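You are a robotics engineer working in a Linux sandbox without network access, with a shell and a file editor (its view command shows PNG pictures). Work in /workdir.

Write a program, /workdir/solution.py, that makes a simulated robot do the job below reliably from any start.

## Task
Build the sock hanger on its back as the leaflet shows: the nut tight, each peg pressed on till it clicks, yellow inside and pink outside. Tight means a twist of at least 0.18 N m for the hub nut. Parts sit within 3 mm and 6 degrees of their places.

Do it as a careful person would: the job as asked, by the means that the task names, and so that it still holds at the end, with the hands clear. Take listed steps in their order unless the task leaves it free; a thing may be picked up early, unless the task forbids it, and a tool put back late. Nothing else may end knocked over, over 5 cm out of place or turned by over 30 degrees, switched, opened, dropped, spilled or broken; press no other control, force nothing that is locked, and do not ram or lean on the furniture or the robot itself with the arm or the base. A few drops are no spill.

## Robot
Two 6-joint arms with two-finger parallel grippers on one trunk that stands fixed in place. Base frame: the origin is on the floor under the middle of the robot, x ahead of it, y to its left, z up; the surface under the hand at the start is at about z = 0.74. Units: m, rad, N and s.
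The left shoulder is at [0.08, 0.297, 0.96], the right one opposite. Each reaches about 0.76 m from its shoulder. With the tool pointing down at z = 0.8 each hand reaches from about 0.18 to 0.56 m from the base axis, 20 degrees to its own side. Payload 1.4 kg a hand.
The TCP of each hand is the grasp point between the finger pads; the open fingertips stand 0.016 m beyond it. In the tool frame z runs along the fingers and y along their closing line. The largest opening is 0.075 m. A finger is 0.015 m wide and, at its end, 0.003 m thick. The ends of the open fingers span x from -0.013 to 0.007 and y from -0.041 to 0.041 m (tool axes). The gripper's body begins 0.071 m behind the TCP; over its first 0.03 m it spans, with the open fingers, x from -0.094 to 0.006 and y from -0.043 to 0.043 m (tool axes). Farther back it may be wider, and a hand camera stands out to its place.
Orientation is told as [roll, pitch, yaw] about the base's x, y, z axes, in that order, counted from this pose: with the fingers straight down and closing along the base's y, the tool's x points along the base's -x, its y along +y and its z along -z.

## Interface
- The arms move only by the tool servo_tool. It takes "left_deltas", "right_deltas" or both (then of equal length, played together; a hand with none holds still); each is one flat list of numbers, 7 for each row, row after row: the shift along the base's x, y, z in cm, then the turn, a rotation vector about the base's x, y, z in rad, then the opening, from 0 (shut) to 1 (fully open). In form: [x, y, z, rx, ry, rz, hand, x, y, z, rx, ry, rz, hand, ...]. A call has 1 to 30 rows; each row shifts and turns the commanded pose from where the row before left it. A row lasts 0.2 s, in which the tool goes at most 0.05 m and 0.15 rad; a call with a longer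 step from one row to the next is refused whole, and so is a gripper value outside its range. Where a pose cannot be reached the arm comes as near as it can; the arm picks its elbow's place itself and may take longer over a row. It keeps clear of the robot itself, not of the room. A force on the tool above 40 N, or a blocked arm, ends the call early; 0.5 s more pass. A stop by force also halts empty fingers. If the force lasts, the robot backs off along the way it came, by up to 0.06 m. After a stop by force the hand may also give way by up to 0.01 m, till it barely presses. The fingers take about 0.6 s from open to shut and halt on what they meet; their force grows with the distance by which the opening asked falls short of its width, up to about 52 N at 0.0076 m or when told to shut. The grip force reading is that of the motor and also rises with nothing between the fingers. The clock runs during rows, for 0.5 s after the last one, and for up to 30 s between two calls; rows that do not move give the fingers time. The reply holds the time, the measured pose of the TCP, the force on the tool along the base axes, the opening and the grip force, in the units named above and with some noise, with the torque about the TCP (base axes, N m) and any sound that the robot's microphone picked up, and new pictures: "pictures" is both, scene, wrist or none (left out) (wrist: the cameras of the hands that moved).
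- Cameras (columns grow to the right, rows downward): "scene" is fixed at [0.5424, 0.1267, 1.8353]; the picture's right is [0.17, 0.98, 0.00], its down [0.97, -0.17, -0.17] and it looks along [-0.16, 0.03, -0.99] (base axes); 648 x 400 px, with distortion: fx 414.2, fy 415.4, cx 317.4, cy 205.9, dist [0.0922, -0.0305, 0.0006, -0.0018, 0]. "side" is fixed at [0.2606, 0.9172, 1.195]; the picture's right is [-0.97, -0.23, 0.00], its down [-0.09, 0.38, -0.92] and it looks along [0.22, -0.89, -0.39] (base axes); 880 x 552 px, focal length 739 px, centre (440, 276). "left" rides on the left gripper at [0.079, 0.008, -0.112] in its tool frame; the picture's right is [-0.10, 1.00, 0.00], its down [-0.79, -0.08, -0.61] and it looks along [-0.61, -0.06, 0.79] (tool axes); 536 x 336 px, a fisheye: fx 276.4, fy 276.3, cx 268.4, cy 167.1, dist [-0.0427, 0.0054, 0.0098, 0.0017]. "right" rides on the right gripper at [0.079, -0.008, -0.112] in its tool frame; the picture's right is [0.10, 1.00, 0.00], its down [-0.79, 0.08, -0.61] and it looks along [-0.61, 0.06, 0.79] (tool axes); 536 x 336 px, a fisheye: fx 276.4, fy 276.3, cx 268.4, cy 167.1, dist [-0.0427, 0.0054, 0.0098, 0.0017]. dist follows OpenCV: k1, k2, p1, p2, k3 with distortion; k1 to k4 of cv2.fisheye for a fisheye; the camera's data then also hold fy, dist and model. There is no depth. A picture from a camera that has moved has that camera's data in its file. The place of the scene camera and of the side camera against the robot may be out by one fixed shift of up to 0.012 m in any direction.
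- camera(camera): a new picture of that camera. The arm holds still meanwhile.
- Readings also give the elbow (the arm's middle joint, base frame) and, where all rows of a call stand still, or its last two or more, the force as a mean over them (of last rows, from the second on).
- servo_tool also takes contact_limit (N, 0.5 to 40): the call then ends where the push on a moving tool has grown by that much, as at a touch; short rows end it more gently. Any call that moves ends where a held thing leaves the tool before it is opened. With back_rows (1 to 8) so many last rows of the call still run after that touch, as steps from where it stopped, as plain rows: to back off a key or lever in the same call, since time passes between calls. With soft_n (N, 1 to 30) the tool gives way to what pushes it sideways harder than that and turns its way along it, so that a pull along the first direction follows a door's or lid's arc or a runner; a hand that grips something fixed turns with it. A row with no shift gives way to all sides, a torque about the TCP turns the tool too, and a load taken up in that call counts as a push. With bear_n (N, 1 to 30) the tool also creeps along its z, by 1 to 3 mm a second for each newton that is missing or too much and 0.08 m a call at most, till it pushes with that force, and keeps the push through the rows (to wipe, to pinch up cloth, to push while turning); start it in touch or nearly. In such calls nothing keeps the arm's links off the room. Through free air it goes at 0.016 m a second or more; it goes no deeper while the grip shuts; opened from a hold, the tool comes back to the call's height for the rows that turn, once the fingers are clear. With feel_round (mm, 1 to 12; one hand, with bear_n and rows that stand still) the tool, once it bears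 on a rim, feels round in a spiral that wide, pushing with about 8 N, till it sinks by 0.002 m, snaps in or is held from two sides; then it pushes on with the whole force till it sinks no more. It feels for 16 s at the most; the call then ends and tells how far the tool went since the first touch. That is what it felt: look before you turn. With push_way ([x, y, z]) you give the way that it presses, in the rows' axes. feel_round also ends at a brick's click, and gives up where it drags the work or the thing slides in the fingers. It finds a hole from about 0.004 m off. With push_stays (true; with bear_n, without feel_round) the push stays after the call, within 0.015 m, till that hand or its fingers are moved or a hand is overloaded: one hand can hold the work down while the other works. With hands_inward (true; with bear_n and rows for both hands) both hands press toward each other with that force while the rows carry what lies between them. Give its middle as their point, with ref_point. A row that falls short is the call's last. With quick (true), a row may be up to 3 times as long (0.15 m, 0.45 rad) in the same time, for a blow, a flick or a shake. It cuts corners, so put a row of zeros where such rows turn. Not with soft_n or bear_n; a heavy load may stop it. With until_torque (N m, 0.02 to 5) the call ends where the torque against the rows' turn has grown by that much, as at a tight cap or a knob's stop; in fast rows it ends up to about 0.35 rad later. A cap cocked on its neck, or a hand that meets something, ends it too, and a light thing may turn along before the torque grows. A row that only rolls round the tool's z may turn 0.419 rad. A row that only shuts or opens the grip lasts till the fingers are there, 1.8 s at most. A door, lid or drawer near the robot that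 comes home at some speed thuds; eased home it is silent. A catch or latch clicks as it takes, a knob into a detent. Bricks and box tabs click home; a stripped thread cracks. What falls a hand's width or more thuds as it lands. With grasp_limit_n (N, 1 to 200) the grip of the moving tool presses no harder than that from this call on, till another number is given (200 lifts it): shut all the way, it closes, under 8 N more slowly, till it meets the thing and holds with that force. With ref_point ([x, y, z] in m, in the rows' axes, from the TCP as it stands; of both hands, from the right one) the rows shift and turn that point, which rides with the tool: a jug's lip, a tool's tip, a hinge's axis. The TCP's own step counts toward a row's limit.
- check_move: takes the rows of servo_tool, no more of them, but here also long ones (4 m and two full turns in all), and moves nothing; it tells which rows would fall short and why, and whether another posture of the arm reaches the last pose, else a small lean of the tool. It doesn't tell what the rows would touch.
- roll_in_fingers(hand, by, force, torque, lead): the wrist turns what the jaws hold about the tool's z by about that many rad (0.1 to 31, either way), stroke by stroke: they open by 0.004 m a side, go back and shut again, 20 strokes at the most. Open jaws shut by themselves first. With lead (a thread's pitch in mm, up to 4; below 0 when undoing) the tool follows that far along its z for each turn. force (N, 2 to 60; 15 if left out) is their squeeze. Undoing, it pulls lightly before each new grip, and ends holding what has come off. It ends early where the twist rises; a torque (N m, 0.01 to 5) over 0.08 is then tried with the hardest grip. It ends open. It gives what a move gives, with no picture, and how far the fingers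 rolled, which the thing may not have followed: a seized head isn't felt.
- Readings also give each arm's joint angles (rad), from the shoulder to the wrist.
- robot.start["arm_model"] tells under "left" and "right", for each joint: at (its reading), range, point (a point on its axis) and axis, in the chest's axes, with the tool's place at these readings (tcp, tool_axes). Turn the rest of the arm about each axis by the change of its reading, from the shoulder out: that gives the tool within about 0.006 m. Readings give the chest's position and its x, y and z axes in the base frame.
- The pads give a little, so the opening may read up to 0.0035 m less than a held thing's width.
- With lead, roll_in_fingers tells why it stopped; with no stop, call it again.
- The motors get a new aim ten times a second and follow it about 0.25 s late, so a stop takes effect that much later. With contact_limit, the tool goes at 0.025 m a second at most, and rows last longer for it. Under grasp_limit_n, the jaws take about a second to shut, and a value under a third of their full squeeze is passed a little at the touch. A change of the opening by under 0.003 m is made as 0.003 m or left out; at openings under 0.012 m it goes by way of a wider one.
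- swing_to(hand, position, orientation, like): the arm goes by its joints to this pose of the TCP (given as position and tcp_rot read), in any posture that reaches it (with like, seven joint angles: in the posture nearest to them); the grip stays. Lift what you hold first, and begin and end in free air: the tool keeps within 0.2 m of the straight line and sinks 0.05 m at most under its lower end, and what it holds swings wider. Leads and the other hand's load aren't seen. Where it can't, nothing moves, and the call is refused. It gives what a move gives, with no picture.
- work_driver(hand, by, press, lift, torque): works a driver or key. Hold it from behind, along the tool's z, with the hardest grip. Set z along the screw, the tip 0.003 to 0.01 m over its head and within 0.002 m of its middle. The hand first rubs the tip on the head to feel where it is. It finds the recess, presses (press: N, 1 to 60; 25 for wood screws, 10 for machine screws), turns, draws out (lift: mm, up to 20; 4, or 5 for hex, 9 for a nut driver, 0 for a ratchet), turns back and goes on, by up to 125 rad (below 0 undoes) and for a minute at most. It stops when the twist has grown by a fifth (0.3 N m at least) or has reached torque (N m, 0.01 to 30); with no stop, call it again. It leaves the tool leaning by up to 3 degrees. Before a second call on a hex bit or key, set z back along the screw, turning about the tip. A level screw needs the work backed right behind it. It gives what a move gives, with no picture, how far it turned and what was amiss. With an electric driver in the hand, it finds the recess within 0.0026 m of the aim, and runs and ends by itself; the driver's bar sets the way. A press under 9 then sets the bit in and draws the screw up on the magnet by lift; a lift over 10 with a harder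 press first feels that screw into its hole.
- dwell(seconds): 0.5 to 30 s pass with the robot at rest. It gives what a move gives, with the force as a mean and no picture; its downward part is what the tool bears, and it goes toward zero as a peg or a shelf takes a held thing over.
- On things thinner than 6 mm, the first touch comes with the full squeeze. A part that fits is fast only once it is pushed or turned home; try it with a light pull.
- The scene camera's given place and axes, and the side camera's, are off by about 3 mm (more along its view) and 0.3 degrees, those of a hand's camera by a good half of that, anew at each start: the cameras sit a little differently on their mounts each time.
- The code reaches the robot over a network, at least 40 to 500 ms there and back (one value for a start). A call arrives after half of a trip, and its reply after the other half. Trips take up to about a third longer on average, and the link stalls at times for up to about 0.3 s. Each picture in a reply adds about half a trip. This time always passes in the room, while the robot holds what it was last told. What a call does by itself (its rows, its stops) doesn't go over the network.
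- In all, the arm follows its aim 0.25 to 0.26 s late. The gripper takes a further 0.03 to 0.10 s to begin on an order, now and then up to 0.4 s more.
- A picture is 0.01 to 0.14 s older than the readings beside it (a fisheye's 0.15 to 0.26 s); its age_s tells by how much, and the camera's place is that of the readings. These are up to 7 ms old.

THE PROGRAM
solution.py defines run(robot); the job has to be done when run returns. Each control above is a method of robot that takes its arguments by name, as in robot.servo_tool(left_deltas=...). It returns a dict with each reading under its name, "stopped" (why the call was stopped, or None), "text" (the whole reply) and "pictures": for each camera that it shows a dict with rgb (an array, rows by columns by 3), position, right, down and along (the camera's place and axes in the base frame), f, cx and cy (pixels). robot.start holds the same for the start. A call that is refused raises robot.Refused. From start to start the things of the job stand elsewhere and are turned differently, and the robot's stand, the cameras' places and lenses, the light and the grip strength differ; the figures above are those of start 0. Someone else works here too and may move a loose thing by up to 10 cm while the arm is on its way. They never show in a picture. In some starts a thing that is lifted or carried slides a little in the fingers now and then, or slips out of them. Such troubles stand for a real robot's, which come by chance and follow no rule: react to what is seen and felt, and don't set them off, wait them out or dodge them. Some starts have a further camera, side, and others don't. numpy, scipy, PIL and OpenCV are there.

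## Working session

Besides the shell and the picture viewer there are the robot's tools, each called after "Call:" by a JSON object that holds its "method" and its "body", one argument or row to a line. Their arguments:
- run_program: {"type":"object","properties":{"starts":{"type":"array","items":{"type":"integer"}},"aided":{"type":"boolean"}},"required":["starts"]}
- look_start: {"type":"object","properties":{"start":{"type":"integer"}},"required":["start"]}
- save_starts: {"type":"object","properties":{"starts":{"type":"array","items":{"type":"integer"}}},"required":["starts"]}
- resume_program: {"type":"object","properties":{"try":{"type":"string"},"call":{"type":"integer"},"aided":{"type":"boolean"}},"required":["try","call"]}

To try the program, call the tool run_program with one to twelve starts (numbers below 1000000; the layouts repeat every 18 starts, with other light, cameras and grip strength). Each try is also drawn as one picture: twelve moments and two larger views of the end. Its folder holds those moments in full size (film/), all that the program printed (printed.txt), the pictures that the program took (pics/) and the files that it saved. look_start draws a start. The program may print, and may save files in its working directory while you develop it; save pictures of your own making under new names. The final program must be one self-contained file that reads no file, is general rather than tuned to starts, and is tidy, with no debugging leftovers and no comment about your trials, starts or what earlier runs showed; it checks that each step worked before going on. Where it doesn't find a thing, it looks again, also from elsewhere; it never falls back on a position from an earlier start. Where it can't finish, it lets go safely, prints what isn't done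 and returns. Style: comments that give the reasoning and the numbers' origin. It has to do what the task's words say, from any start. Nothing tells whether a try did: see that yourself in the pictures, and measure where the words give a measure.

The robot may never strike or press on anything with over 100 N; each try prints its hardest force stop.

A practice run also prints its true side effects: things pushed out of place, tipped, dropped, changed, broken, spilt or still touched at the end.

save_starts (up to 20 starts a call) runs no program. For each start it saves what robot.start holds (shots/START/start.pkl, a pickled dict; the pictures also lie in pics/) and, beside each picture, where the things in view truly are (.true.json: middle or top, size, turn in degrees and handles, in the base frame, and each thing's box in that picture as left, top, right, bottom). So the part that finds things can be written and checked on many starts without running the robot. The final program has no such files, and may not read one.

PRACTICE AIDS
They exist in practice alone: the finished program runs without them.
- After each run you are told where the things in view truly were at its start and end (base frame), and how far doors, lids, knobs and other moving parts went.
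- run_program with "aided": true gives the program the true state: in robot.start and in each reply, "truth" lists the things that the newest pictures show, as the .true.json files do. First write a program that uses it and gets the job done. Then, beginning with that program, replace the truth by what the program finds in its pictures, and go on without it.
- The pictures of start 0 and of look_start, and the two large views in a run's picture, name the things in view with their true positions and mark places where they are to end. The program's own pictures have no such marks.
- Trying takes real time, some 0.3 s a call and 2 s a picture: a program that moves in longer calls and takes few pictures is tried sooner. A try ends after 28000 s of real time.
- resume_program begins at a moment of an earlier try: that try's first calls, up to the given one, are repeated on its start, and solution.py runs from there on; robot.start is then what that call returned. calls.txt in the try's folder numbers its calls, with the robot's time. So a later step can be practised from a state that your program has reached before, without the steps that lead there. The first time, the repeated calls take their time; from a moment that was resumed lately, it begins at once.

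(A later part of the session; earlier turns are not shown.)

```bash
cd /workdir; cat src/h_job.py
```

```text
# ----------------------------------------------------------------------------------- the job

# Where each kind of part ends up on the hub, and how far above that it begins to engage.
ON_HUB = dict(
    arm=turn(Z, np.array(ARM_SLOTS) * DEG) @ pose(PIN_CIRCLE * MM * X),
    hook=pose([PIN_CIRCLE * MM * X]),
    disc=pose([HEAD_TOP * MM * Z]),
    nut=pose([(HEAD_TOP + 13) * MM * Z]))
ON_ARM = {colour: pose(np.array([x, 0, BAR_TOP]) * MM) for colour, x in STUDS.items()}
ENTRY = dict(arm=10.2 * MM, hook=10.2 * MM, disc=21.9 * MM, nut=8.9 * MM, peg=7.9 * MM)

# The whole hanger, in the hub's frame.
HANGER = np.vstack([SPARSE_SKINS['hub']] + [carry(T, SPARSE_SKINS[kind]) for kind in ('arm', 'hook')
                                            for T in ON_HUB[kind]])


class Mounting:
    """Bringing the hole of a held part onto its pin, bolt or stud."""
    GIVE = 0.15 * MM  # per newton: the arm bends by that much more than its joints tell

    def __init__(self, job, part, carrier, seat):
        self.job, self.part, self.carrier, self.seat = job, part, carrier, seat
        self.hand, self.entry = part.carrier, ENTRY[part.kind]

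    def tool(self, gap):
        """The tool's pose with the hole that far above the pin's top."""
        return raised(self.carrier.where() @ self.seat, self.entry + gap) @ inverse(self.part.T)

    def depth(self):
        """How far the hole is below the pin's top while the hand presses."""
        height = (inverse(self.carrier.where() @ self.seat) @ self.part.where())[2, 3]
        return self.entry - height - self.GIVE * max(0, self.hand.force[2])

    def sight(self):
        return self.hand.T[:3, :3] @ unit(self.part.T[:3, 3] - Hand.CAMERA)

    def approach(self):
        job, hand, above = self.job, self.hand, self.tool(0.035)
        # The fingers hide what is right below them, so the first look is from farther back.
        ahead = carry(inverse(above), self.carrier.where()[:3, 3])[0]
        job.go(hand, pose(-unit(above[:3, 0] * [1, 1, 0]) * np.clip(0.01 - ahead, 0, 0.07)) @ above)
        fits = job.look_at_load(self.part)
        if not any(fits[part].good for part in job.world.hanger() if part in fits):
            raise Mishap('the hanger is not clearly seen')
        job.settle(hand, self.tool(0.035), 5 * MM)
        job.settle(hand, self.tool(8 * MM), 2 * MM, self.part.T[:3, 3])
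        job.look_at_load(self.part)

    def aim(self, along=0, across=0):
        """Holds the hole just above the pin, or that far off it, along the view or across it."""
        ahead = unit(self.sight() * [1, 1, 0])
        T = pose(along * ahead + across * np.cross(Z, ahead)) @ self.tool(3.5 * MM)
        self.job.settle(self.hand, T, np.array([0.6, 0.6, 2]) * MM, self.part.T[:3, 3], tries=8)

    def press(self, force, rest=10, **options):
        self.job.world.jolt(1, 1)
        return self.job.press(self.hand, force, rest, **options)

    def lift(self, height):
        self.job.settle(self.hand, raised(self.hand.T, height), 4 * MM, pace=0.005)

    def rest_on_pin(self):
        """Takes in that the part rests on the pin's top, and lifts it off.

        A picture leaves open how far along the line of sight the hole is; the height settles that.
        """
        shift = 0.8 * self.depth() * self.sight() / self.sight()[2]
        self.part.T = pose(shift @ self.hand.T[:3, :3]) @ self.part.T
        self.lift(5 * MM)

    def goes_in(self, **options):
        """Presses lightly, and tells whether the pin is in the hole; a peg must click, too."""
        self.press(6, **options)
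        if self.part.kind == 'nut':  # it sinks by 3.5 mm, till the thread begins
            return self.depth() > 2 * MM
        if self.part.kind != 'peg':
            return self.depth() > 5 * MM
        # A peg sinks by 2 mm, then takes about 15 N; from 27 N on it slides in the fingers.
        touch = self.depth()
        for force in (19, 26):
            if self.press(force, 12).get('heard', '') in ('snap', 'click'):
                return True
            if self.depth() < touch + MM:
                return False
        return False

    def engage(self):
        """Tries till the pin is in the hole."""
        for _ in range(3):
            self.approach()
            if self.part.kind == 'nut':  # 3.5 mm is too little to tell without a touch beside it
                self.aim(across=4.5 * MM)
                self.press(6)
                self.rest_on_pin()
            for along in (0, 0, 1.3 * MM, -1.3 * MM):
                self.aim(along)
                if self.goes_in():
                    return
                self.rest_on_pin()
            # Feeling round comes last, since it tends to drag the light hanger along.
            self.aim()
            if self.goes_in(rest=3, feel_round=4):
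                return
            self.lift(0.03)
        raise Mishap(f'the {self.part} does not go on')


class Screwing:
    """Running the nut down its bolt and tightening it, half a turn at a stroke."""
    # The wrist's friction adds up to 0.1 N m to the reading, so twice the 0.18 N m is asked for.
    # The nut slips in the fingers at about 0.55 N m, before its thread is harmed.
    TORQUE = 0.37
    # Pressed on the mat with 20 N, the hub stands still, and the other hand needn't hold it.
    PUSH = dict(bear_n=20, push_way=[0, 0, -1])
    STEP = 20 * DEG     # between the headings of the nut's grips
    TRAVEL = 5.6 * MM   # from where the thread begins to the seat, at 1 mm a turn

    def __init__(self, job, nut):
        """Picks the hand and the grip from which the wrist can turn far and freely."""
        self.job, self.nut, grips = job, nut, GRIPS['nut']
        relief, options = Relief(job.world, nut), []
        for hand in job.hands:
            costs = relief.grip_costs(hand, grips, self.centre()).reshape(len(grips.LEANS), -1)
            for steps in range(3, 11):
                worst = np.max([np.roll(costs, k, 1) for k in range(steps + 1)], 0)
                worst += 3 * np.abs(grips.LEANS[:, None]) + 25 / steps
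                options.append((worst.min(), hand, grips.T[worst.argmin()], steps * self.STEP))
        cost, self.hand, self.grip, self.angle = min(options, key=lambda option: option[0])
        if not np.isfinite(cost):
            raise Mishap('no hand can turn the nut')

    def centre(self):
        return pose(self.nut.where()[:3, 3])

    def run_down(self):
        """Turns till two strokes running end on the twist, the second of them almost at once."""
        stopped = False
        for _ in range(int(60 / self.angle)):
            angle = self.stroke()
            if stopped and angle is not None and angle < 0.7:
                return
            stopped = angle is not None
        raise Mishap('the nut does not get tight')

    def stroke(self, undo=False):
        """Grips, turns and lets go. Returns how far it got if the twist stopped it, else None."""
        job, hand, nut = self.job, self.hand, self.nut
        grip = turn(Z, -self.angle * undo) @ self.grip
        hand.opening = 0.055
        job.go(hand, raised(self.centre() @ grip, 0.018))
        if not job.look(hand)[nut].good:
            raise Mishap('the nut is not clearly seen')
        job.settle(hand, self.centre() @ grip, MM)
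        job.shut_on(hand, nut, GRIPS['nut'].width[0])
        hand.play([], 4, **self.PUSH)
        before = hand.T
        steps = hand.steps_round(nut.middle(), min(self.angle, 2.5) if undo else -self.angle)
        reply = hand.play(steps, until_torque=1 if undo else self.TORQUE, **self.PUSH)
        middle = -1.5 if undo else 1.5
        angle = middle - wrap(heading(hand.T @ inverse(before)) + middle)  # clockwise from above
        job.world.jolt(2, 2)
        nut.T[2, 3] = max(nut.T[2, 3] - angle / (2 * np.pi) * MM, nut.seat[2, 3])
        nut.loosen(spread([0, 0, 0.5], 0))
        job.let_go(hand, height=0.01)
        return angle if 'torque' in (reply['stopped'] or '') else None


class Job(Worker):
    """The leaflet's steps."""
    PATIENCE = 20  # moves without one more part on the hanger; a mishap counts twice
    SEATED = spread([0.3, 0.3, 0.1], [0.1, 0.1, 1.5])

    def __init__(self, robot):
        super().__init__(robot)
        self.hub, self.station = self.world.hub, None
        self.tight = False
        self.corrections = 0  # how often the nut was eased to set the bars straight

    def loose(self, kind=None, colour=None):
        return [part for part in self.world.known() if part.carrier is None
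                and kind in (None, part.kind) and colour in (None, part.colour)]

    def choose_station(self):
        """The place for the hub at which the hands best reach the nut and all the studs.

        The arms lie diagonally, so that the mat is under each stud when its peg is pressed on.
        """
        x, y, quarter = (a.ravel() for a in np.meshgrid(
            (-0.018, 0, 0.018), np.arange(-0.12, 0.121, 0.02), range(4), indexing='ij'))
        stations = self.world.mat.T @ pose(np.c_[x, y, 0 * x]) @ turn(Z, quarter * np.pi / 2)

        def costs(kind, start, targets):
            grips, targets = GRIPS[kind], targets[..., None, :, :] @ SPINS[kind]
            return np.min([(reach_cost(hand, start @ grips.T) + grips.cost + reach_cost(
                hand, targets[..., None, :, :] @ grips.T)).min((-1, -2)) for hand in self.hands], 0)

        # Studs and nut lie the same whichever way the hook points.
        total = []
        for T in stations[::4]:
            turning = T @ ON_HUB['nut'] @ SPINS['nut'] @ pose(0.02 * Z, DOWN)
            cost = min(np.sort(reach_cost(hand, turning))[3] for hand in self.hands)
            cost = min(3 * cost, 40)
            for colour, stud in ON_ARM.items():
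                table = np.array([costs('peg', peg.where(), T @ ON_HUB['arm'] @ stud)
                                  for peg in self.loose('peg', colour)]).clip(0, 15)
                cost += 0.5 * table[linear_sum_assignment(table)].sum()
            total += [cost] * 4
        total += costs('hub', self.hub.where(), stations).clip(0, 5)
        total += costs('hook', self.loose('hook')[0].where(), stations @ ON_HUB['hook']).clip(0, 4)
        outline = cKDTree(HANGER[:, :2])
        for part in self.loose():
            points = carry(inverse(stations) @ part.where(), SPARSE_SKINS[part.kind][::3])
            gap = outline.query(points[..., :2])[0].min(1)
            if part.kind == 'peg':  # it stays on its holder pin till its turn comes
                total += 50 * ramp(gap, 0.05, 0.015) ** 2
            elif part is not self.hub:
                total += 0.7 * (gap < 0.015)
        self.station = stations[total.argmin()]

    def in_the_way(self, part, target):
        """The loose parts that lie where this one, or the fingers round it, are to go."""
        outline = cKDTree(carry(target, SPARSE_SKINS[part.kind])[:, :2])
        return [other for other in self.loose() if other not in (part, self.hub) and other.kind != 'peg'
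                and outline.query(carry(other.where(), SPARSE_SKINS[other.kind])[:, :2])[0].min() < 0.016]

    def move_aside(self, part, targets=None):
        """Lays a part down outside the hanger's place; if targets are given, handy for those."""
        relief, grips = Relief(self.world, part), GRIPS[part.kind]
        spots = relief.free_spots(part.kind, carry(self.station, HANGER), 70)
        costs = 2 * np.linalg.norm(carry(spots, part.solid.middle) - part.middle(), axis=1)
        if targets is not None:
            costs += np.min([(relief.grip_costs(hand, grips, spots) + grips.cost
                              + relief.grip_costs(hand, grips, targets).min(0)).min(1)
                             for hand in self.hands], 0).clip(0, 20)
        plan = Plan(relief, part, spots, costs)
        if not np.isfinite(plan.cost):
            raise Mishap(f'the {part} is out of reach')
        if self.take(plan):
            self.put_down(part, plan.target)

    def fetch(self, part, target):
        """One move toward having the part in a hand that can take it to the target.

        Returns the plan once it is held; before that the way is cleared, or the part is laid
        down where it can be taken in a better grip.
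        """
        blocking = self.in_the_way(part, target)
        moving = blocking[0] if blocking else part
        self.inspect(moving)
        if moving.T is None or self.world.missing():
            return None
        if blocking:
            return self.move_aside(moving)
        targets = target @ SPINS[part.kind]
        plan = Plan(Relief(self.world, part), part, targets)
        # How high a leaning part lies isn't known well enough to bring its hole over a pin.
        if plan.cost > 6 or self.world.may_lean(part, part.T):
            return self.move_aside(part, targets)
        return plan if self.take(plan) else None

    def place_hub(self):
        if len(self.world.hanger()) > 1:
            return True
        if self.station is None:
            self.choose_station()
        miss = twist_between(self.hub.where(), self.station, self.hub.middle())
        if np.linalg.norm(miss[:2]) < 6 * MM and abs(miss[5]) < 3 * DEG:
            return True
        plan = self.fetch(self.hub, self.station)
        if plan:
            self.put_down(self.hub, plan.target)
        return False

    def free_seats(self, kind, colour):
        """Each free place for such a part, as (carrier, pose on it)."""
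        parts = self.world.known()
        seats = ([(arm, ON_ARM[colour]) for arm in parts if arm.kind == 'arm'] if kind == 'peg'
                 else [(self.hub, T) for T in ON_HUB[kind]])
        return [(carrier, T) for carrier, T in seats if not any(
            part.carrier is carrier and np.allclose(part.seat[:3, 3], T[:3, 3]) for part in parts)]

    def choose(self, kind, colour):
        """Shares the loose parts out among the free seats, and takes the easiest pair."""
        parts, seats = self.loose(kind, colour), self.free_seats(kind, colour)
        table, blocked = np.zeros((2, len(parts), len(seats)))
        for i, part in enumerate(parts):
            relief = Relief(self.world, part)
            for j, (carrier, T) in enumerate(seats):
                table[i, j] = min(Plan(relief, part, carrier.where() @ T @ SPINS[kind]).cost, 8)
                blocked[i, j] = len(self.in_the_way(part, carrier.where() @ T))
        i, j = min(zip(*linear_sum_assignment(table)), key=lambda ij: table[ij] + 9 * blocked[ij])
        return parts[i], seats[j]

    def mount_next(self, kind, colour):
        """One move toward having all such parts on. Returns whether they are."""
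        if not self.free_seats(kind, colour):
            return True
        part, (carrier, seat) = self.choose(kind, colour)
        plan = self.fetch(part, carrier.where() @ seat)
        if plan:
            self.mount(part, carrier, seat @ SPINS[kind][plan.index])
        return False

    def mount(self, part, carrier, seat):
        hand, mounting = part.carrier, Mounting(self, part, carrier, seat)
        mounting.engage()
        if part.kind == 'nut':  # a first turn makes the thread catch before the nut is let go
            hand.play(hand.steps_round(part.middle(), -0.8), 1, bear_n=10, push_way=[0, 0, -1])
            self.tight = False
        elif part.kind != 'peg':
            mounting.press(6)
        part.seat = seat
        part.put(raised(seat, Screwing.TRAVEL * (part.kind == 'nut')), self.SEATED, carrier)
        self.let_go(hand)
        fits = self.look_back(hand)
        if part.kind != 'peg' and not self.confirm(part, fits):  # a peg's click is proof enough
            self.world.forget(part)
            raise Mishap(f'the {part} has not stayed on')

    def confirm(self, part, fits):
        """Whether a part shows where it should be, in that picture or else from another side."""
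        for yaw in (0.6, -0.6, None):
            if part in fits and fits[part].good:
                return True
            if yaw:
                self.world.jolt(3, 3)
                fits = self.look_at(part.middle(), 0.25, yaw=yaw)
        return False

    def crooked(self):
        """The bars that have swung so far in their slots that their middles are 2 mm off."""
        return [part for part in self.world.hanger() if part.kind in FAR_GRIPS and np.linalg.norm(
            carry(part.T - part.seat, part.solid.middle)[:2]) > 2 * MM]

    def straighten(self, bar):
        """Closes the fingers round a bar's proper place, but so loosely that they only swing it."""
        grips, relief = FAR_GRIPS[bar.kind], Relief(self.world, bar)
        costs = np.array([relief.grip_costs(hand, grips, bar.where()) for hand in self.hands])
        if not np.isfinite(costs.min()):
            return
        k, number = np.unravel_index(costs.argmin(), costs.shape)
        hand, grip = self.hands[k], grips.T[number]
        hand.opening = Hand.FULL_OPENING
        self.go(hand, raised(bar.where() @ grip, 0.03))
        self.look(hand)
        # The fingers stop 1 mm short on each side, so they aim that much past the middle.
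        past = pose(-MM * np.sign(heading(inverse(bar.seat) @ bar.T)) * Y)
        T = self.hub.where() @ bar.seat @ past @ grip
        hand.opening = grips.width[number] + 0.022
        self.settle(hand, raised(T, 0.018), 2 * MM)
        self.settle(hand, T, 1.2 * MM)
        hand.opening = grips.width[number] + 2 * MM
        self.move(hand, [], rest=2)
        self.let_go(hand)
        bar.put(bar.seat, self.SEATED, self.hub)
        self.world.jolt(1, 1)
        self.look_back(hand)

    def tighten(self):
        """One go at having the nut tight with the bars straight. Returns whether it is."""
        if self.tight:
            return True
        nut = next(part for part in self.world.hanger() if part.kind == 'nut')
        screwing = Screwing(self, nut)
        screwing.run_down()
        self.look_at(self.hub.middle(), 0.3)
        if nut.T[2, 3] > nut.seat[2, 3] + 2.5 * MM:
            screwing.stroke(undo=True)
            raise Mishap('the nut is stuck above its seat')
        # The bars have 4 degrees of play in their slots, and stay as the nut clamps them.
        self.tight = not self.crooked() or self.corrections == 2
        if not self.tight:
            self.corrections += 1
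            screwing.stroke(undo=True)
            for bar in self.crooked():
                self.straighten(bar)
        return False

    def retire(self):
        """Frees the hand that is at work, putting down what it holds, and draws it up."""
        hand = self.active
        if hand is None:
            return
        part, rise = self.held(hand), np.clip(0.89 - hand.T[2, 3], 0, 0.04)
        if part is None:
            return self.let_go(hand, rise)
        self.settle(hand, raised(hand.T, rise), 0.01)
        relief = Relief(self.world)
        keep_off = carry(self.station, HANGER)
        spots = relief.free_spots(part.kind, keep_off, 200)
        costs = relief.grip_costs(hand, GRIPS[part.kind], spots)[:, self.plan.number]
        costs += 4 * np.linalg.norm(carry(spots, part.solid.middle) - part.middle(), axis=1)
        self.put_down(part, spots[costs.argmin()])

    def build(self):
        """Always works on the leaflet's first unfinished step. Returns the steps left undone."""
        steps = [('lay the hub on the mat', self.place_hub),
                 ('put in the four arms', lambda: self.mount_next('arm', 'white')),
                 ('put in the hook', lambda: self.mount_next('hook', 'teal')),
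                 ('put on the clamp disc', lambda: self.mount_next('disc', 'white')),
                 ('put on the nut', lambda: self.mount_next('nut', 'red')),
                 ('tighten the nut', self.tighten),
                 ('press on the yellow pegs', lambda: self.mount_next('peg', 'yellow')),
                 ('press on the pink pegs', lambda: self.mount_next('peg', 'pink'))]
        done, progress, patience, upset = 0, 0, self.PATIENCE, False
        while done < len(steps) and patience > 0:
            try:
                if upset:
                    self.retire()
                upset = False
                if not self.world.surveyed:
                    self.survey()
                self.find_missing()
                for done, (_, step) in enumerate(steps):
                    if not step():
                        break
                else:
                    done = len(steps)
            except (Mishap, self.robot.Refused) as mishap:
                print(f'Trying again, since {mishap}.')
                upset, patience = True, patience - 1
                if self.plan:
                    self.plan.spoil()
            patience -= 1
            if len(self.world.hanger()) > progress:
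                progress, patience = len(self.world.hanger()), self.PATIENCE
        return [name for name, _ in steps[done:]]

    def leave(self):
        """Lets go of everything and takes the hands clear."""
        for action in (self.retire, self.park):
            try:
                action()
            except (Mishap, self.robot.Refused) as mishap:
                print(f'While leaving, {mishap}.')


def run(robot):
    job = Job(robot)
    try:
        undone = job.build()
    finally:
        job.leave()
    print('Not done: ' + '; '.join(undone) + '.' if undone else 'The sock hanger is built.')
```

```bash
cd /workdir/dev; cat rec.py main3.py tr.sh t_rel.py t_ov.py t_v.py build.py ed.py
```

```text
import pickle, time, traceback, os
np.set_printoptions(precision=2, suppress=True, linewidth=170)
class Stop(Exception): pass
class Rec:
    """Dev: records all calls."""
    def __init__(s, robot):
        s.robot, s.start, s.Refused, s.log, s.base = robot, robot.start, robot.Refused, [], 0
        s.log.append(('start', {}, s.pack(robot.start))); s.last = robot.start
    def pack(s, r):
        r = dict(r); r['pictures'] = {k: dict(v, rgb=cv2.imencode('.png', v['rgb'])[1].tobytes()) for k, v in r.get('pictures', {}).items()}
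        return r
    def __getattr__(s, name):
        def call(**kw):
            r = getattr(s.robot, name)(**kw); s.log.append((name, kw, s.pack(r))); s.last = r if 't' in r else s.last; return r
        return call
    def n(s): return s.base + len(s.log) - 1
    def save(s): pickle.dump(s.log, open('log.pkl', 'wb'))
class _P(pickle.Pickler):
    def persistent_id(s, o):
        if isinstance(o, Rec): return ('robot',)
        if isinstance(o, Solid): return ('solid', [k for k, v in SOLIDS.items() if v is o][0])
        if isinstance(o, type) and globals().get(o.__name__) is o and o.__module__ == Rec.__module__: return ('class', o.__name__)
class _U(pickle.Unpickler):
    def persistent_load(s, p): return s.robot if p[0] == 'robot' else SOLIDS[p[1]] if p[0] == 'solid' else globals()[p[1]]
def snapshot(robot, obj):
    os.makedirs('snap', exist_ok=True)
    with open(f'snap/{robot.n()}.pkl', 'wb') as f: _P(f).dump((robot.last['t'], obj))
def restore(robot, path):
    u = _U(open(path, 'rb')); u.robot = robot; t, obj = u.load()
    if robot is not None:
        robot.base = int(os.path.basename(path)[:-4])
        if abs(t - robot.start['t']) > 0.01: print('SNAPSHOT TIME', t, robot.start['t'])
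    return obj
def overlay(w, view, hand, scale=2, parts=None):
    im = cv2.resize((255 * (view.rgb / 255) ** 0.8).astype(np.uint8), None, fx=scale, fy=scale, interpolation=cv2.INTER_CUBIC)
    for p in parts or w.known():
        e = Edges(view, p.solid, p.where(), w.blockers(view, hand, p.where(), p))
        for px, ol in zip(e.pixels, e.outline):
            cv2.circle(im, tuple(int(v) for v in ((px + 0.5) * scale - 0.5) * 16), 8, (255, 0, 0) if ol else (255, 120, 0), -1, cv2.LINE_AA, 4)
    return im
def instrument(robot):
    os.makedirs('ov', exist_ok=True)
    trace = open('trace.txt', 'w', buffering=1)
    def say(*a): print(f'[{robot.n()} t{robot.last["t"]:.0f}]', *a, file=trace)
    see = World.see
    def see2(w, view, hand):
        t0 = time.time(); fits = see(w, view, hand)
        cv2.imwrite(f'ov/{robot.n():04d}.jpg', overlay(w, view, hand)[..., ::-1])
        say('  see', hand.name, f'{time.time() - t0:.1f}s', ' '.join(f'{p.colour[0]}{p.kind}{"*" if p.carrier is hand else ""}:{f.seen:.1f}/{f.support:.2f}' for p, f in fits.items() if f.seen > 0), 'missing', len(w.known()), w.missing()[:3])
        return fits
    World.see = see2
    def wrapm(cls, name, desc):
        f = getattr(cls, name)
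        def g(s, *a, **k):
            say(name, desc(s, *a, **k)); return f(s, *a, **k)
        setattr(cls, name, g)
    def pp(T): return f'{T[:3, 3] / MM} yaw {heading(T) / DEG:.0f} tilt {tilt(T) / DEG:.0f}'
    wrapm(Worker, 'take', lambda s, p: f'{p.part} {p.hand.name} cost {p.cost:.1f} at {pp(p.part.where())} lean {180 - tilt(p.grip) / DEG:.0f} w {p.width / MM:.0f} to {pp(p.target)}')
    wrapm(Worker, 'put_down', lambda s, p, T: f'{p} {pp(T)}')
    wrapm(Worker, 'look_at', lambda s, spot, d, *a, **k: f'{spot} {d}')
    def truth(p):
        ts = robot.last.get('truth', []); ts = ts['things'] if isinstance(ts, dict) else ts
        c = [t for t in ts if p.kind == [k for k in ('nut', 'peg', 'arm', 'hub', 'hook', 'disc') if k in t['name']][0]]
        t = min(c, key=lambda t: np.linalg.norm(t['centre'] - p.middle()), default=None)
        return t if t and np.linalg.norm(t['centre'] - p.middle()) < 0.04 else None
    def err(p):
        t = truth(p)
        if t is None: return None
        dy = wrap((t['yaw'] + (90 if p.kind == 'hub' else 0)) * DEG - heading(p.where()))
        if p.kind == 'peg': dy = wrap(2 * dy) / 2
        return np.r_[(t['centre'] - p.middle()) / MM, 0 if p.kind in ('disc', 'nut') else dy / DEG, t['tilt'] - tilt(p.where()) / DEG]
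    ctx = {}
    def rel():
        part, carrier, seat = ctx['m']; d = inverse(carrier.where() @ seat) @ part.where()
        return f'{d[:3, 3] / MM} rot {rotvec(d[:3, :3]) / DEG}'
    init = Mounting.__init__
    def init2(s, job, *a): ctx['m'] = a; init(s, job, *a)
    Mounting.__init__ = init2
    lal = Worker.look_at_load
    def lal2(s, part):
        try: return lal(s, part)
        finally:
            if part.T is not None:
                a, b = err(part), err(ctx['m'][1]) if 'm' in ctx and ctx['m'][0] is part else None
                say('    inhand', part.T[:3, 3] / MM, 'err', a, 'carrier err', b, 'REL', None if a is None or b is None else (ctx['m'][1].where() @ ctx['m'][2])[:3, :3].T @ (a - b)[:3])
    Worker.look_at_load = lal2
    press = Mounting.press
    def press2(s, force, *a, **o):
        ctx['m'] = s.part, s.carrier, s.seat; before = rel().split('rot')[0]
        t0 = robot.last['t']; r = press(s, force, *a, **o)
        say('PRESS', s.part.kind, force, o, f'{r["t"] - t0:.0f}s', before, '->', rel(), f'depth {s.depth() / MM:.1f} f {s.hand.force[2]:.1f}', extra(r)); return r
    Mounting.press = press2
    regain = World._regain
    def regain2(w, view, hand):
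        a = w.hub.T; regain(w, view, hand)
        if a is not w.hub.T: say('REGAIN', pp(a), '->', pp(w.hub.T))
    World._regain = regain2
    say.err, say.pp, say.rel, say.ctx = err, pp, rel, ctx
    return say
def extra(r): return {k[-22:]: (r[k][20:110] if k == 'stopped' else r[k]) for k in r if not k.startswith(('left_', 'right_', 'chest', 'text', 'pic', 'truth')) and k != 't' and r[k] is not None and 'allow a turn' not in k}

RESUME = None
_run = run
def run(robot):
    robot = Rec(robot); say = instrument(robot)
    job = restore(robot, '/workdir/runs/' + RESUME) if RESUME else None
    fm = Job.find_missing
    def fm2(s):
        snapshot(robot, s); return fm(s)
    Job.find_missing = fm2
    mi = Mishap.__init__
    Mishap.__init__ = lambda s, *a: (say('MISHAP', *a), mi(s, *a))[1]
    st = Screwing.stroke
    def st2(s, undo=False):
        r = st(s, undo); say('stroke', s.hand.name, f'{s.angle:.1f} lean {180 - tilt(s.grip) / DEG:.0f}', undo, r, f'z {(s.nut.T - s.nut.seat)[2, 3] / MM:.1f}', say.err(s.nut), [round(heading(inverse(p.seat) @ p.T) / DEG, 1).item() for p in s.job.world.hanger() if p.kind in FAR_GRIPS]); return r
    Screwing.stroke = st2
    sn = Job.straighten
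    def sn2(s, bar):
        a = heading(inverse(bar.seat) @ bar.T) / DEG; sn(s, bar); say(f'straighten {bar} {a:.1f} -> {heading(inverse(bar.seat) @ bar.T) / DEG:.1f}')
    Job.straighten = sn2
    try:
        if job:
            job.__dict__.update({k: v for k, v in Job(robot).__dict__.items() if k not in job.__dict__}); PREP(job)
            undone = job.build(); job.leave(); print(undone)
        else: _run(robot)
    except Exception: print(traceback.format_exc()[-600:])
    finally: robot.save()
def PREP(job): pass
#!/bin/bash
# tr.sh run from to [all]
awk -v a=$2 -v b=$3 '{n=substr($1,2)+0; if(n>=a&&n<=b) print}' /workdir/runs/$1/trace.txt | { if [ -z "$4" ]; then grep -v "  see"; else cat; fi; } | sed -E 's/ +/ /g; s/\[ /[/g; s/ missing 16 \[\]//; s/rot \[[^]]*\] //; s/ \{\}//g; s/carrier err/c/' | cut -c1-${W:-190}
import sys,re,glob,numpy as np
from collections import defaultdict
rows=defaultdict(list)
for run in sys.argv[1:]:
  for f in sorted(glob.glob(f'/workdir/runs/{run}*/trace.txt')):
    cur=None
    for l in open(f):
        m=re.search(r'take (\w+) (\w+) (\w+) cost.* lean (\d+) w (\d+)',l)
        if m: cur=dict(kind=m[2],hand=m[3][0],lean=m[4],w=m[5],rel=None,p=[],run=f.split('/')[3][-2:],n=l.split()[0][1:]); rows[m[2]].append(cur)
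        m=re.search(r'inhand \[(.*?)\].*REL \[(.*)\]',l)
        if m and cur and not cur['p']: cur['rel']=np.array(m[2].split(),float); cur['x']=float(m[1].split()[0])
        m=re.search(r'PRESS (\w+) (\d+) .* depth (\S+)',l)
        if m and cur: cur['p'].append(m[3]+('!' if 'snap' in l else ''))
for k,v in rows.items():
    v=[c for c in v if c['rel'] is not None]
    if not v: continue
    print(k,'mean z',np.mean([c['rel'][2] for c in v]).round(1))
    for c in v: print('  ',c['run'],c['n'],c['hand'],'lean',c['lean'],'x%.0f'%c['x'],'w',c['w'],c['rel'].round(1),*c['p'][:7])
import sys,cv2,numpy as np
run=sys.argv[1]; x0,y0,x1,y1=map(int,sys.argv[2].split(',')); cols=int(sys.argv[3]); ims=[]
for n in sys.argv[4:]:
    im=cv2.imread(f'/workdir/runs/{run}/ov/{int(n):04d}.jpg')[2*y0:2*y1,2*x0:2*x1]
    im=cv2.resize(im,None,fx=1500/cols/im.shape[1],fy=1500/cols/im.shape[1],interpolation=cv2.INTER_CUBIC); cv2.putText(im,n,(5,20),0,0.7,(0,0,255),2); ims.append(im)
ims+=[ims[0]*0]*(-len(ims)%cols)
cv2.imwrite('/workdir/v/m1.png',np.vstack([np.hstack(ims[i:i+cols]) for i in range(0,len(ims),cols)]))
from lib import *
run=sys.argv[1]; log=load_log(run)
ims=[]
for i in map(int,sys.argv[2:]):
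    p=unpack(log[i][2])['pictures']; im=list(p.values())[0]['rgb']
    im=cv2.resize(im[90:290,150:390],None,fx=2,fy=2,interpolation=cv2.INTER_CUBIC); cv2.putText(im,str(i),(5,20),0,0.7,(255,0,0),2); ims.append(im)
sheet(ims,3)
"""build.py [extra files...]: joins src/*.py (and dev extras) into solution.py"""
import sys, glob
files = sorted(glob.glob('/workdir/src/[a-z]_*.py')) + sys.argv[1:]
open('/workdir/solution.py', 'w').write(''.join(open(f).read() for f in files))
def sub(f, a, b):
    f = '/workdir/' + f
    s = open(f).read(); assert s.count(a) == 1, (f, s.count(a), a); open(f, 'w').write(s.replace(a, b))
def cut(f, a, b, new):
    """replace from a up to (not including) b; b None = end"""
    f = '/workdir/' + f
    s = open(f).read(); assert s.count(a) == 1, (f, s.count(a), a); i = s.index(a); j = len(s) if b is None else s.index(b, i + 1)
    open(f, 'w').write(s[:i] + new + s[j:])
A, B, C, D, E, F, G, H = ['src/' + n + '.py' for n in 'a_geometry b_models c_vision d_state e_world f_plan g_skills h_job'.split()]
```

```bash
cd /workdir/dev; grep -n "take yellow" ../runs/025_start6/trace.txt | head -1; W=200 bash tr.sh 025_start6 440 900 | grep -v look_at
```

```text
176:[452 t958] take yellow peg right cost 0.3 at [ 375.09 -230.9   747.1 ] yaw 91 tilt 0 lean 0 w 14 to [330.97 -55.42 762.83] yaw 47 tilt 0
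[442 t938] stroke right 3.5 lean 0 False 2.0310626346144307 z 0.0 [-3.92 -6.41 -0.47 0. -0.15] [-0.0, 0.8, 1.1, 1.9, 0.7]
[450 t952] stroke right 3.5 lean 0 False 0.22021756122257408 z 0.1 [-3.4 -5.39 -0.58 0. -0.15] [0.4, 1.3, 1.5, 2.5, 1.7]
[452 t958] take yellow peg right cost 0.3 at [375.09 -230.9 747.1 ] yaw 91 tilt 0 lean 0 w 14 to [330.97 -55.42 762.83] yaw 47 tilt 0
[461 t974] inhand [-0. 0.35 53.64] err [-4.2 -4.55 -0.35 -0.7 0.14] c [-3.99 -5.19 0.31 -0.41 -0.13] REL [0.33 0.58 -0.66]
[464 t978] inhand [-0.09 0.47 53.43] err [-4.19 -4.06 0.16 -1.18 0.63] c [-3.95 -5.22 0.32 -0.44 -0.13] REL [0.69 0.96 -0.16]
[470 t986] PRESS peg 6 3s [0.28 -0.18 11.34] -> [-0.07 0.28 5.43] depth 1.6 f 5.8
[471 t989] PRESS peg 19 3s [-0.07 0.28 5.43] -> [-0.58 0.95 -1.91] depth 7.2 f 17.6 {'heard': 'snap'}
[475 t994] take yellow peg left cost 0.3 at [372.84 341.65 747.06] yaw 88 tilt 0 lean 9 w 11 to [329.55 79.83 763.07] yaw -44 tilt 0
[486 t1018] inhand [6.85 -0.41 54.31] err [-5.4 -3.18 -0.51 0.23 -1. ] c [-4.03 -5. 0.04 -0.53 -0.15] REL [-2.25 0.38 -0.56]
[489 t1022] inhand [7.08 -0.46 54.27] err [-4.97 -3.53 -0.42 -0.4 0.95] c [-4.08 -5.26 0.05 -0.47 -0.15] REL [-1.83 0.63 -0.47]
[492 t1027] PRESS peg 6 3s [-0.3 -0.21 11.49] -> [0.44 0.04 5.43] depth 1.7 f 5.2
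[493 t1030] PRESS peg 19 3s [0.44 0.04 5.43] -> [0.11 -0.46 -1.65] depth 7.1 f 16.3 {'heard': 'snap'}
[500 t1045] take yellow peg right cost 0.4 at [435.74 -291.19 747. ] yaw 101 tilt 0 lean 9 w 14 to [464.79 -54.12 762.77] yaw 136 tilt 0
[510 t1060] inhand [6.55 -0.82 54.92] err [-4.72 -6.06 -0.71 0.02 0.12] c [-4.54 -4.52 0.34 0.04 -0.15] REL [-0.94 1.23 -1.05]
[513 t1064] inhand [6.7 -0.91 54.85] err [-5.09 -4.9 -0.4 0.06 0.67] c [-4.5 -4.44 0.33 0.05 -0.16] REL [0.1 0.74 -0.73]
[515 t1068] PRESS peg 6 3s [0.19 0.21 10.86] -> [0.32 0.03 5.28] depth 1.8 f 5.7
[516 t1072] PRESS peg 19 3s [0.32 0.03 5.28] -> [0.16 0.3 -2.5 ] depth 7.9 f 16.8 {'heard': 'snap'}
[523 t1086] take yellow peg left cost 0.4 at [432.67 401.66 747.04] yaw 88 tilt 0 lean 17 w 14 to [464.6 79.7 763.03] yaw 45 tilt 0
[533 t1102] inhand [12.98 0.12 53.47] err [-4.21 -5.25 -1.38 0.08 0.21] c [-3.78 -5.97 0.09 -0.12 -0.05] REL [0.21 0.81 -1.48]
[535 t1105] inhand [12.94 0.11 53.25] err [-3.96 -5.79 -1.61 -0.06 1.45] c [-3.77 -6.14 0.1 -0.21 -0.05] REL [0.11 0.38 -1.71]
[539 t1111] PRESS peg 6 3s [-0.24 -0.01 9.9 ] -> [-0.13 0.49 5.58] depth 1.4 f 5.9
[540 t1114] PRESS peg 19 3s [-0.13 0.49 5.58] -> [-0.73 0.37 -1.61] depth 6.9 f 17.4 {'heard': 'snap'}
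[544 t1119] take pink peg right cost 0.3 at [375.64 -291.21 747. ] yaw 91 tilt 0 lean 0 w 14 to [292.46 -95.7 762.77] yaw 47 tilt 0
[554 t1140] inhand [0.2 0.36 53.73] err [-4.54 -4.36 -0.71 -0.46 -0.79] c [-3.76 -4.47 0.27 0.06 -0.09] REL [-0.46 0.64 -0.98]
[557 t1143] inhand [0.23 0.48 53.68] err [-4.44 -3.76 -0.56 -0.66 0.65] c [-3.76 -4.5 0.26 0.1 -0.09] REL [0.07 1. -0.81]
[561 t1150] PRESS peg 6 3s [0.14 0.04 10.67] -> [-0.09 0.41 5.28] depth 1.7 f 6.3
[562 t1153] PRESS peg 19 3s [-0.09 0.41 5.28] -> [-0.26 1.6 -1.24] depth 6.5 f 17.4 {'heard': 'snap'}
[566 t1158] take pink peg left cost 0.3 at [372.35 401.37 747.02] yaw 89 tilt 0 lean 9 w 11 to [289.3 120.11 763.19] yaw -44 tilt 0
[576 t1182] REGAIN [397.52 14.47 746.83] yaw 89 tilt 0 -> [392.98 18.3 747. ] yaw 89 tilt 0
[576 t1182] inhand [6.64 -0.28 54.69] err [-1.19 -7.93 -0.54 -0.37 -1.35] c [-2.06 -10.65 -0.01 1.78 -0.06] REL [-1.34 2.52 -0.53]
[580 t1188] inhand [8.14 -0.09 52.8 ] err [-2.24 -6.64 -2.59 -0.97 0.03] c [-2.67 -9.96 -0.02 1.76 -0.06] REL [-2.07 2.62 -2.57]
[582 t1192] PRESS peg 6 3s [0.27 0.11 11.74] -> [-0.97 -0.01 9.29] depth -2.4 f 6.5
[583 t1195] PRESS peg 19 3s [-0.97 -0.01 9.29] -> [-1.15 0.2 8.57] depth -3.5 f 18.6
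[589 t1203] PRESS peg 6 3s [-0.06 0.06 11.98] -> [-1.34 -0.6 6.69] depth 0.4 f 5.4
[590 t1206] PRESS peg 19 3s [-1.34 -0.6 6.69] -> [-1.91 -0.3 5.76] depth -0.7 f 18.7
[597 t1215] PRESS peg 6 3s [0.97 0.03 11.87] -> [-0.07 -0.08 6.36] depth 0.7 f 5.4
[598 t1218] PRESS peg 19 3s [-0.07 -0.08 6.36] -> [-0.44 -0.3 5.41] depth -0.4 f 19.0
[602 t1224] PRESS peg 6 3s [-1.34 0.23 10.86] -> [-1.41 0.52 -1.56] depth 9.2 f 1.5
[603 t1227] PRESS peg 19 3s [-1.41 0.52 -1.56] -> [-2.12 0.08 -2.76] depth 7.8 f 19.1
[609 t1250] PRESS peg 6 {'rest': 3, 'feel_round': 4} 18s [0.13 0.48 11.82] -> [0.58 0.03 4.15] depth 2.6 f 7.4 {' since the first touch': [-0.0001, -0.0001, 0.0]}
[610 t1253] PRESS peg 19 3s [0.58 0.03 4.15] -> [0.21 -0.15 3.58] depth 1.5 f 19.0
[614 t1260] inhand [9.45 -0.01 49.83] err [-1.7 -7.05 -5.04 -0.25 0.69] c [-2.44 -5.79 -0.04 0.06 -0.07] REL [1.41 -0.41 -5. ]
[617 t1264] inhand [9.45 -0.08 49.77] err [-1.23 -7.53 -5.44 -0.82 -0.59] c [-2.81 -5.93 -0.05 0.09 -0.08] REL [2.26 -0.09 -5.39]
[626 t1275] PRESS peg 6 3s [-0.74 0.14 11.31] -> [-0.67 0.23 9.55] depth -2.6 f 6.4
[627 t1278] PRESS peg 19 3s [-0.67 0.23 9.55] -> [-1.14 0.25 3.17] depth 2.3 f 16.5 {'heard': 'snap'}
[631 t1284] take pink peg right cost 0.4 at [435.17 -230.31 747.15] yaw 92 tilt 0 lean 17 w 14 to [507.04 -92.34 762.93] yaw 137 tilt 0
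[643 t1305] inhand [13.79 -0.09 54.62] err [-4.63 -5.98 -0.42 0.23 0.25] c [-4.03 -4.72 0.01 -0.53 -0.02] REL [-0.42 1.33 -0.43]
[645 t1308] inhand [14.02 -0.04 54.38] err [-4.48 -5.95 -0.2 0.31 0.42] c [-3.98 -4.48 -0.04 -0.46 -0.03] REL [-0.65 1.41 -0.17]
[651 t1316] PRESS peg 6 3s [0.35 -0.04 11.06] -> [0.65 0.55 6.7 ] depth 0.2 f 6.6
[652 t1319] PRESS peg 19 3s [0.65 0.55 6.7 ] -> [0.33 0.41 4.74] depth 0.4 f 18.6
[657 t1326] PRESS peg 6 3s [0.34 0.22 11.09] -> [0.22 0.56 7.2 ] depth -0.4 f 7.0
[658 t1330] PRESS peg 19 3s [0.22 0.56 7.2 ] -> [0.49 0.15 5.03] depth 0.1 f 18.6
[663 t1336] PRESS peg 6 3s [0.38 -1.26 10.32] -> [0.44 -1.04 7.43] depth -0.5 f 6.7
[664 t1340] PRESS peg 19 3s [0.44 -1.04 7.43] -> [0.23 -1.02 5.07] depth 0.1 f 18.4
[670 t1348] PRESS peg 6 3s [0.27 1.23 11.4 ] -> [-0.28 0.69 7.74] depth -0.8 f 6.6
[671 t1351] PRESS peg 19 3s [-0.28 0.69 7.74] -> [-0.2 0.65 5.26] depth -0.2 f 18.6
[677 t1373] PRESS peg 6 {'rest': 3, 'feel_round': 4} 18s [-0.16 0.23 10.47] -> [-0.51 -1.62 6.81] depth -0.0 f 7.6 {' since the first touch': [0.0003, 0.0006, -0.0003]}
[678 t1377] PRESS peg 19 3s [-0.51 -1.62 6.81] -> [-0.43 -1.52 4.83] depth 0.3 f 18.6
[682 t1382] inhand [14.17 -0.02 53.92] err [-3.53 -5.32 -0.25 -0.62 1.79] c [-3.93 -4.61 -0.07 0.24 -0.04] REL [-0.76 0.28 -0.18]
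[685 t1386] inhand [14.28 -0.01 53.88] err [-4.17 -5.48 -0.48 -0.97 1.75] c [-3.88 -4.4 -0.09 0.3 -0.05] REL [-0.48 1.02 -0.39]
[690 t1394] PRESS peg 6 3s [-0.47 -0.21 10.98] -> [-0.45 -0.55 7.5 ] depth -0.6 f 6.7
[691 t1397] PRESS peg 19 3s [-0.45 -0.55 7.5 ] -> [-0.87 -0.57 5.33] depth -0.2 f 18.2
[700 t1408] PRESS peg 6 3s [0.17 0.05 10.09] -> [-0.65 -0.6 7.32] depth -0.4 f 6.2
[701 t1411] PRESS peg 19 3s [-0.65 -0.6 7.32] -> [-0.17 -1.02 4.84] depth 0.3 f 18.6
[710 t1422] PRESS peg 6 3s [-0.06 -1.62 11.7 ] -> [-0.13 -2.32 7.63] depth -0.7 f 6.4
[711 t1425] PRESS peg 19 3s [-0.13 -2.32 7.63] -> [-0.02 -2.5 5.05] depth 0.1 f 18.6
[720 t1436] PRESS peg 6 3s [0.27 1.36 11.21] -> [-0.31 1.31 7.74] depth -0.8 f 6.3
[721 t1439] PRESS peg 19 3s [-0.31 1.31 7.74] -> [-0.05 0.44 5.15] depth -0.0 f 18.5
[729 t1449] PRESS peg 6 {'rest': 3, 'feel_round': 4} 3s [-0.03 -0.21 11.84] -> [0.22 0.62 0.75] depth 6.4 f 5.0 {'stopped': 'ght hand): it sank and bears again, or is held from two sides; the commande
[730 t1452] PRESS peg 19 3s [0.22 0.62 0.75] -> [0.97 0.22 -2.74] depth 7.9 f 18.1
[731 t1456] PRESS peg 26 3s [0.97 0.22 -2.74] -> [0.33 0.16 -3.82] depth 7.9 f 25.6
[735 t1462] inhand [14.37 -0. 53.63] err [-3.48 -6.17 -1.25 -0.75 1.79] c [-3.62 -5.11 -0.11 0.3 -0.07] REL [-0.75 0.76 -1.14]
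[738 t1465] inhand [14.37 -0.01 53.63] err [-3.05 -6.76 -0.85 -0.76 1.89] c [-3.57 -4.86 -0.13 0.4 -0.09] REL [-1.57 1.19 -0.72]
[740 t1470] PRESS peg 6 3s [-0.02 0.4 12.33] -> [0.23 0.29 5.07] depth 1.9 f 6.0
[741 t1473] PRESS peg 19 3s [0.23 0.29 5.07] -> [0. -0.12 -3.18] depth 8.5 f 17.2 {'heard': 'snap'}
[745 t1478] take pink peg left cost 0.4 at [432.56 341.25 747.07] yaw 89 tilt 0 lean 17 w 14 to [499.58 128.42 762.98] yaw 50 tilt 0
[756 t1499] inhand [13.4 0.18 54.33] err [-3. -6.54 -1.05 0.49 0.8 ] c [-2.66 -6.4 -0. -0.53 -0.1 ] REL [-0.32 0.18 -1.04]
[758 t1502] inhand [13.42 0.16 54.24] err [-3.07 -6.37 -1.24 0.34 0.68] c [-2.74 -6.56 -0.02 -0.61 -0.09] REL [-0.06 0.37 -1.22]
[760 t1506] PRESS peg 6 3s [0.17 -0.2 9.95] -> [-0.11 -0.07 5.76] depth 1.2 f 6.0
[761 t1509] PRESS peg 19 3s [-0.11 -0.07 5.76] -> [-0.2 -0.11 -1.92] depth 7.2 f 17.2 {'heard': 'snap'}
```

```bash
cd /workdir/runs/025_start6; ls; ls film | head -30
```

```text
calls.txt
film
film.png
log.pkl
ov
pics
printed.txt
snap
solution.py
trace.txt
00_0s.png
01_53s.png
02_91s.png
03_151s.png
04_237s.png
05_367s.png
06_510s.png
07_713s.png
08_887s.png
09_1096s.png
10_1283s.png
11_1522s.png
```

```bash
cd /workdir/dev; python t_ov.py 025_start6 0,0,536,336 2 565 576 580 614
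```

```text
[ WARN:0@0.009] global loadsave.cpp:275 findDecoder imread_('/workdir/runs/025_start6/ov/0565.jpg'): can't open/read file: check file path/integrity
Traceback (most recent call last):
  File "/workdir/dev/t_ov.py", line 4, in <module>
    im=cv2.imread(f'/workdir/runs/{run}/ov/{int(n):04d}.jpg')[2*y0:2*y1,2*x0:2*x1]
       ~~~~~~~~~~~~~~~~~~~~~~~~~~~~~~~~~~~~~~~~~~~~~~~~~~~~~~^^^^^^^^^^^^^^^^^^^^^
TypeError: 'NoneType' object is not subscriptable
```

View /workdir/v/m1.png

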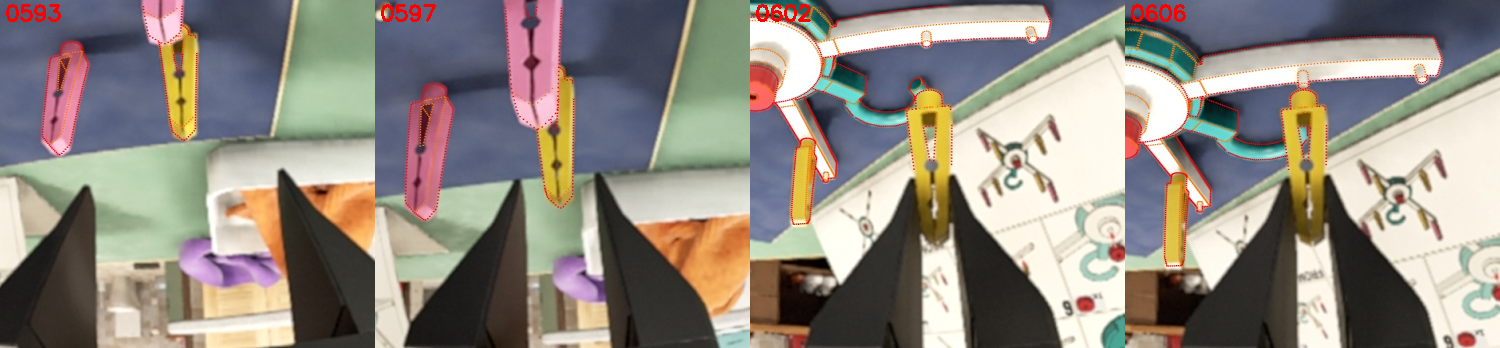

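```bash
cd /workdir/dev; ls ../runs/025_start6/ov | awk -F. '$1+0>560 && $1+0<690' | tr '\n' ' '; python t_ov.py 025_start6 0,0,536,336 2 564 576 580 614
```

```text
0566.jpg 0569.jpg 0571.jpg 0576.jpg 0580.jpg 0614.jpg 0617.jpg 0631.jpg 0634.jpg 0638.jpg 0643.jpg 0645.jpg 0682.jpg 0685.jpg [ WARN:0@0.007] global loadsave.cpp:275 findDecoder imread_('/workdir/runs/025_start6/ov/0564.jpg'): can't open/read file: check file path/integrity
Traceback (most recent call last):
  File "/workdir/dev/t_ov.py", line 4, in <module>
    im=cv2.imread(f'/workdir/runs/{run}/ov/{int(n):04d}.jpg')[2*y0:2*y1,2*x0:2*x1]
       ~~~~~~~~~~~~~~~~~~~~~~~~~~~~~~~~~~~~~~~~~~~~~~~~~~~~~~^^^^^^^^^^^^^^^^^^^^^
TypeError: 'NoneType' object is not subscriptable
```

```bash
cd /workdir/dev; python t_ov.py 025_start6 0,0,536,336 2 576 580 614 645
```

```text
(no output)
```

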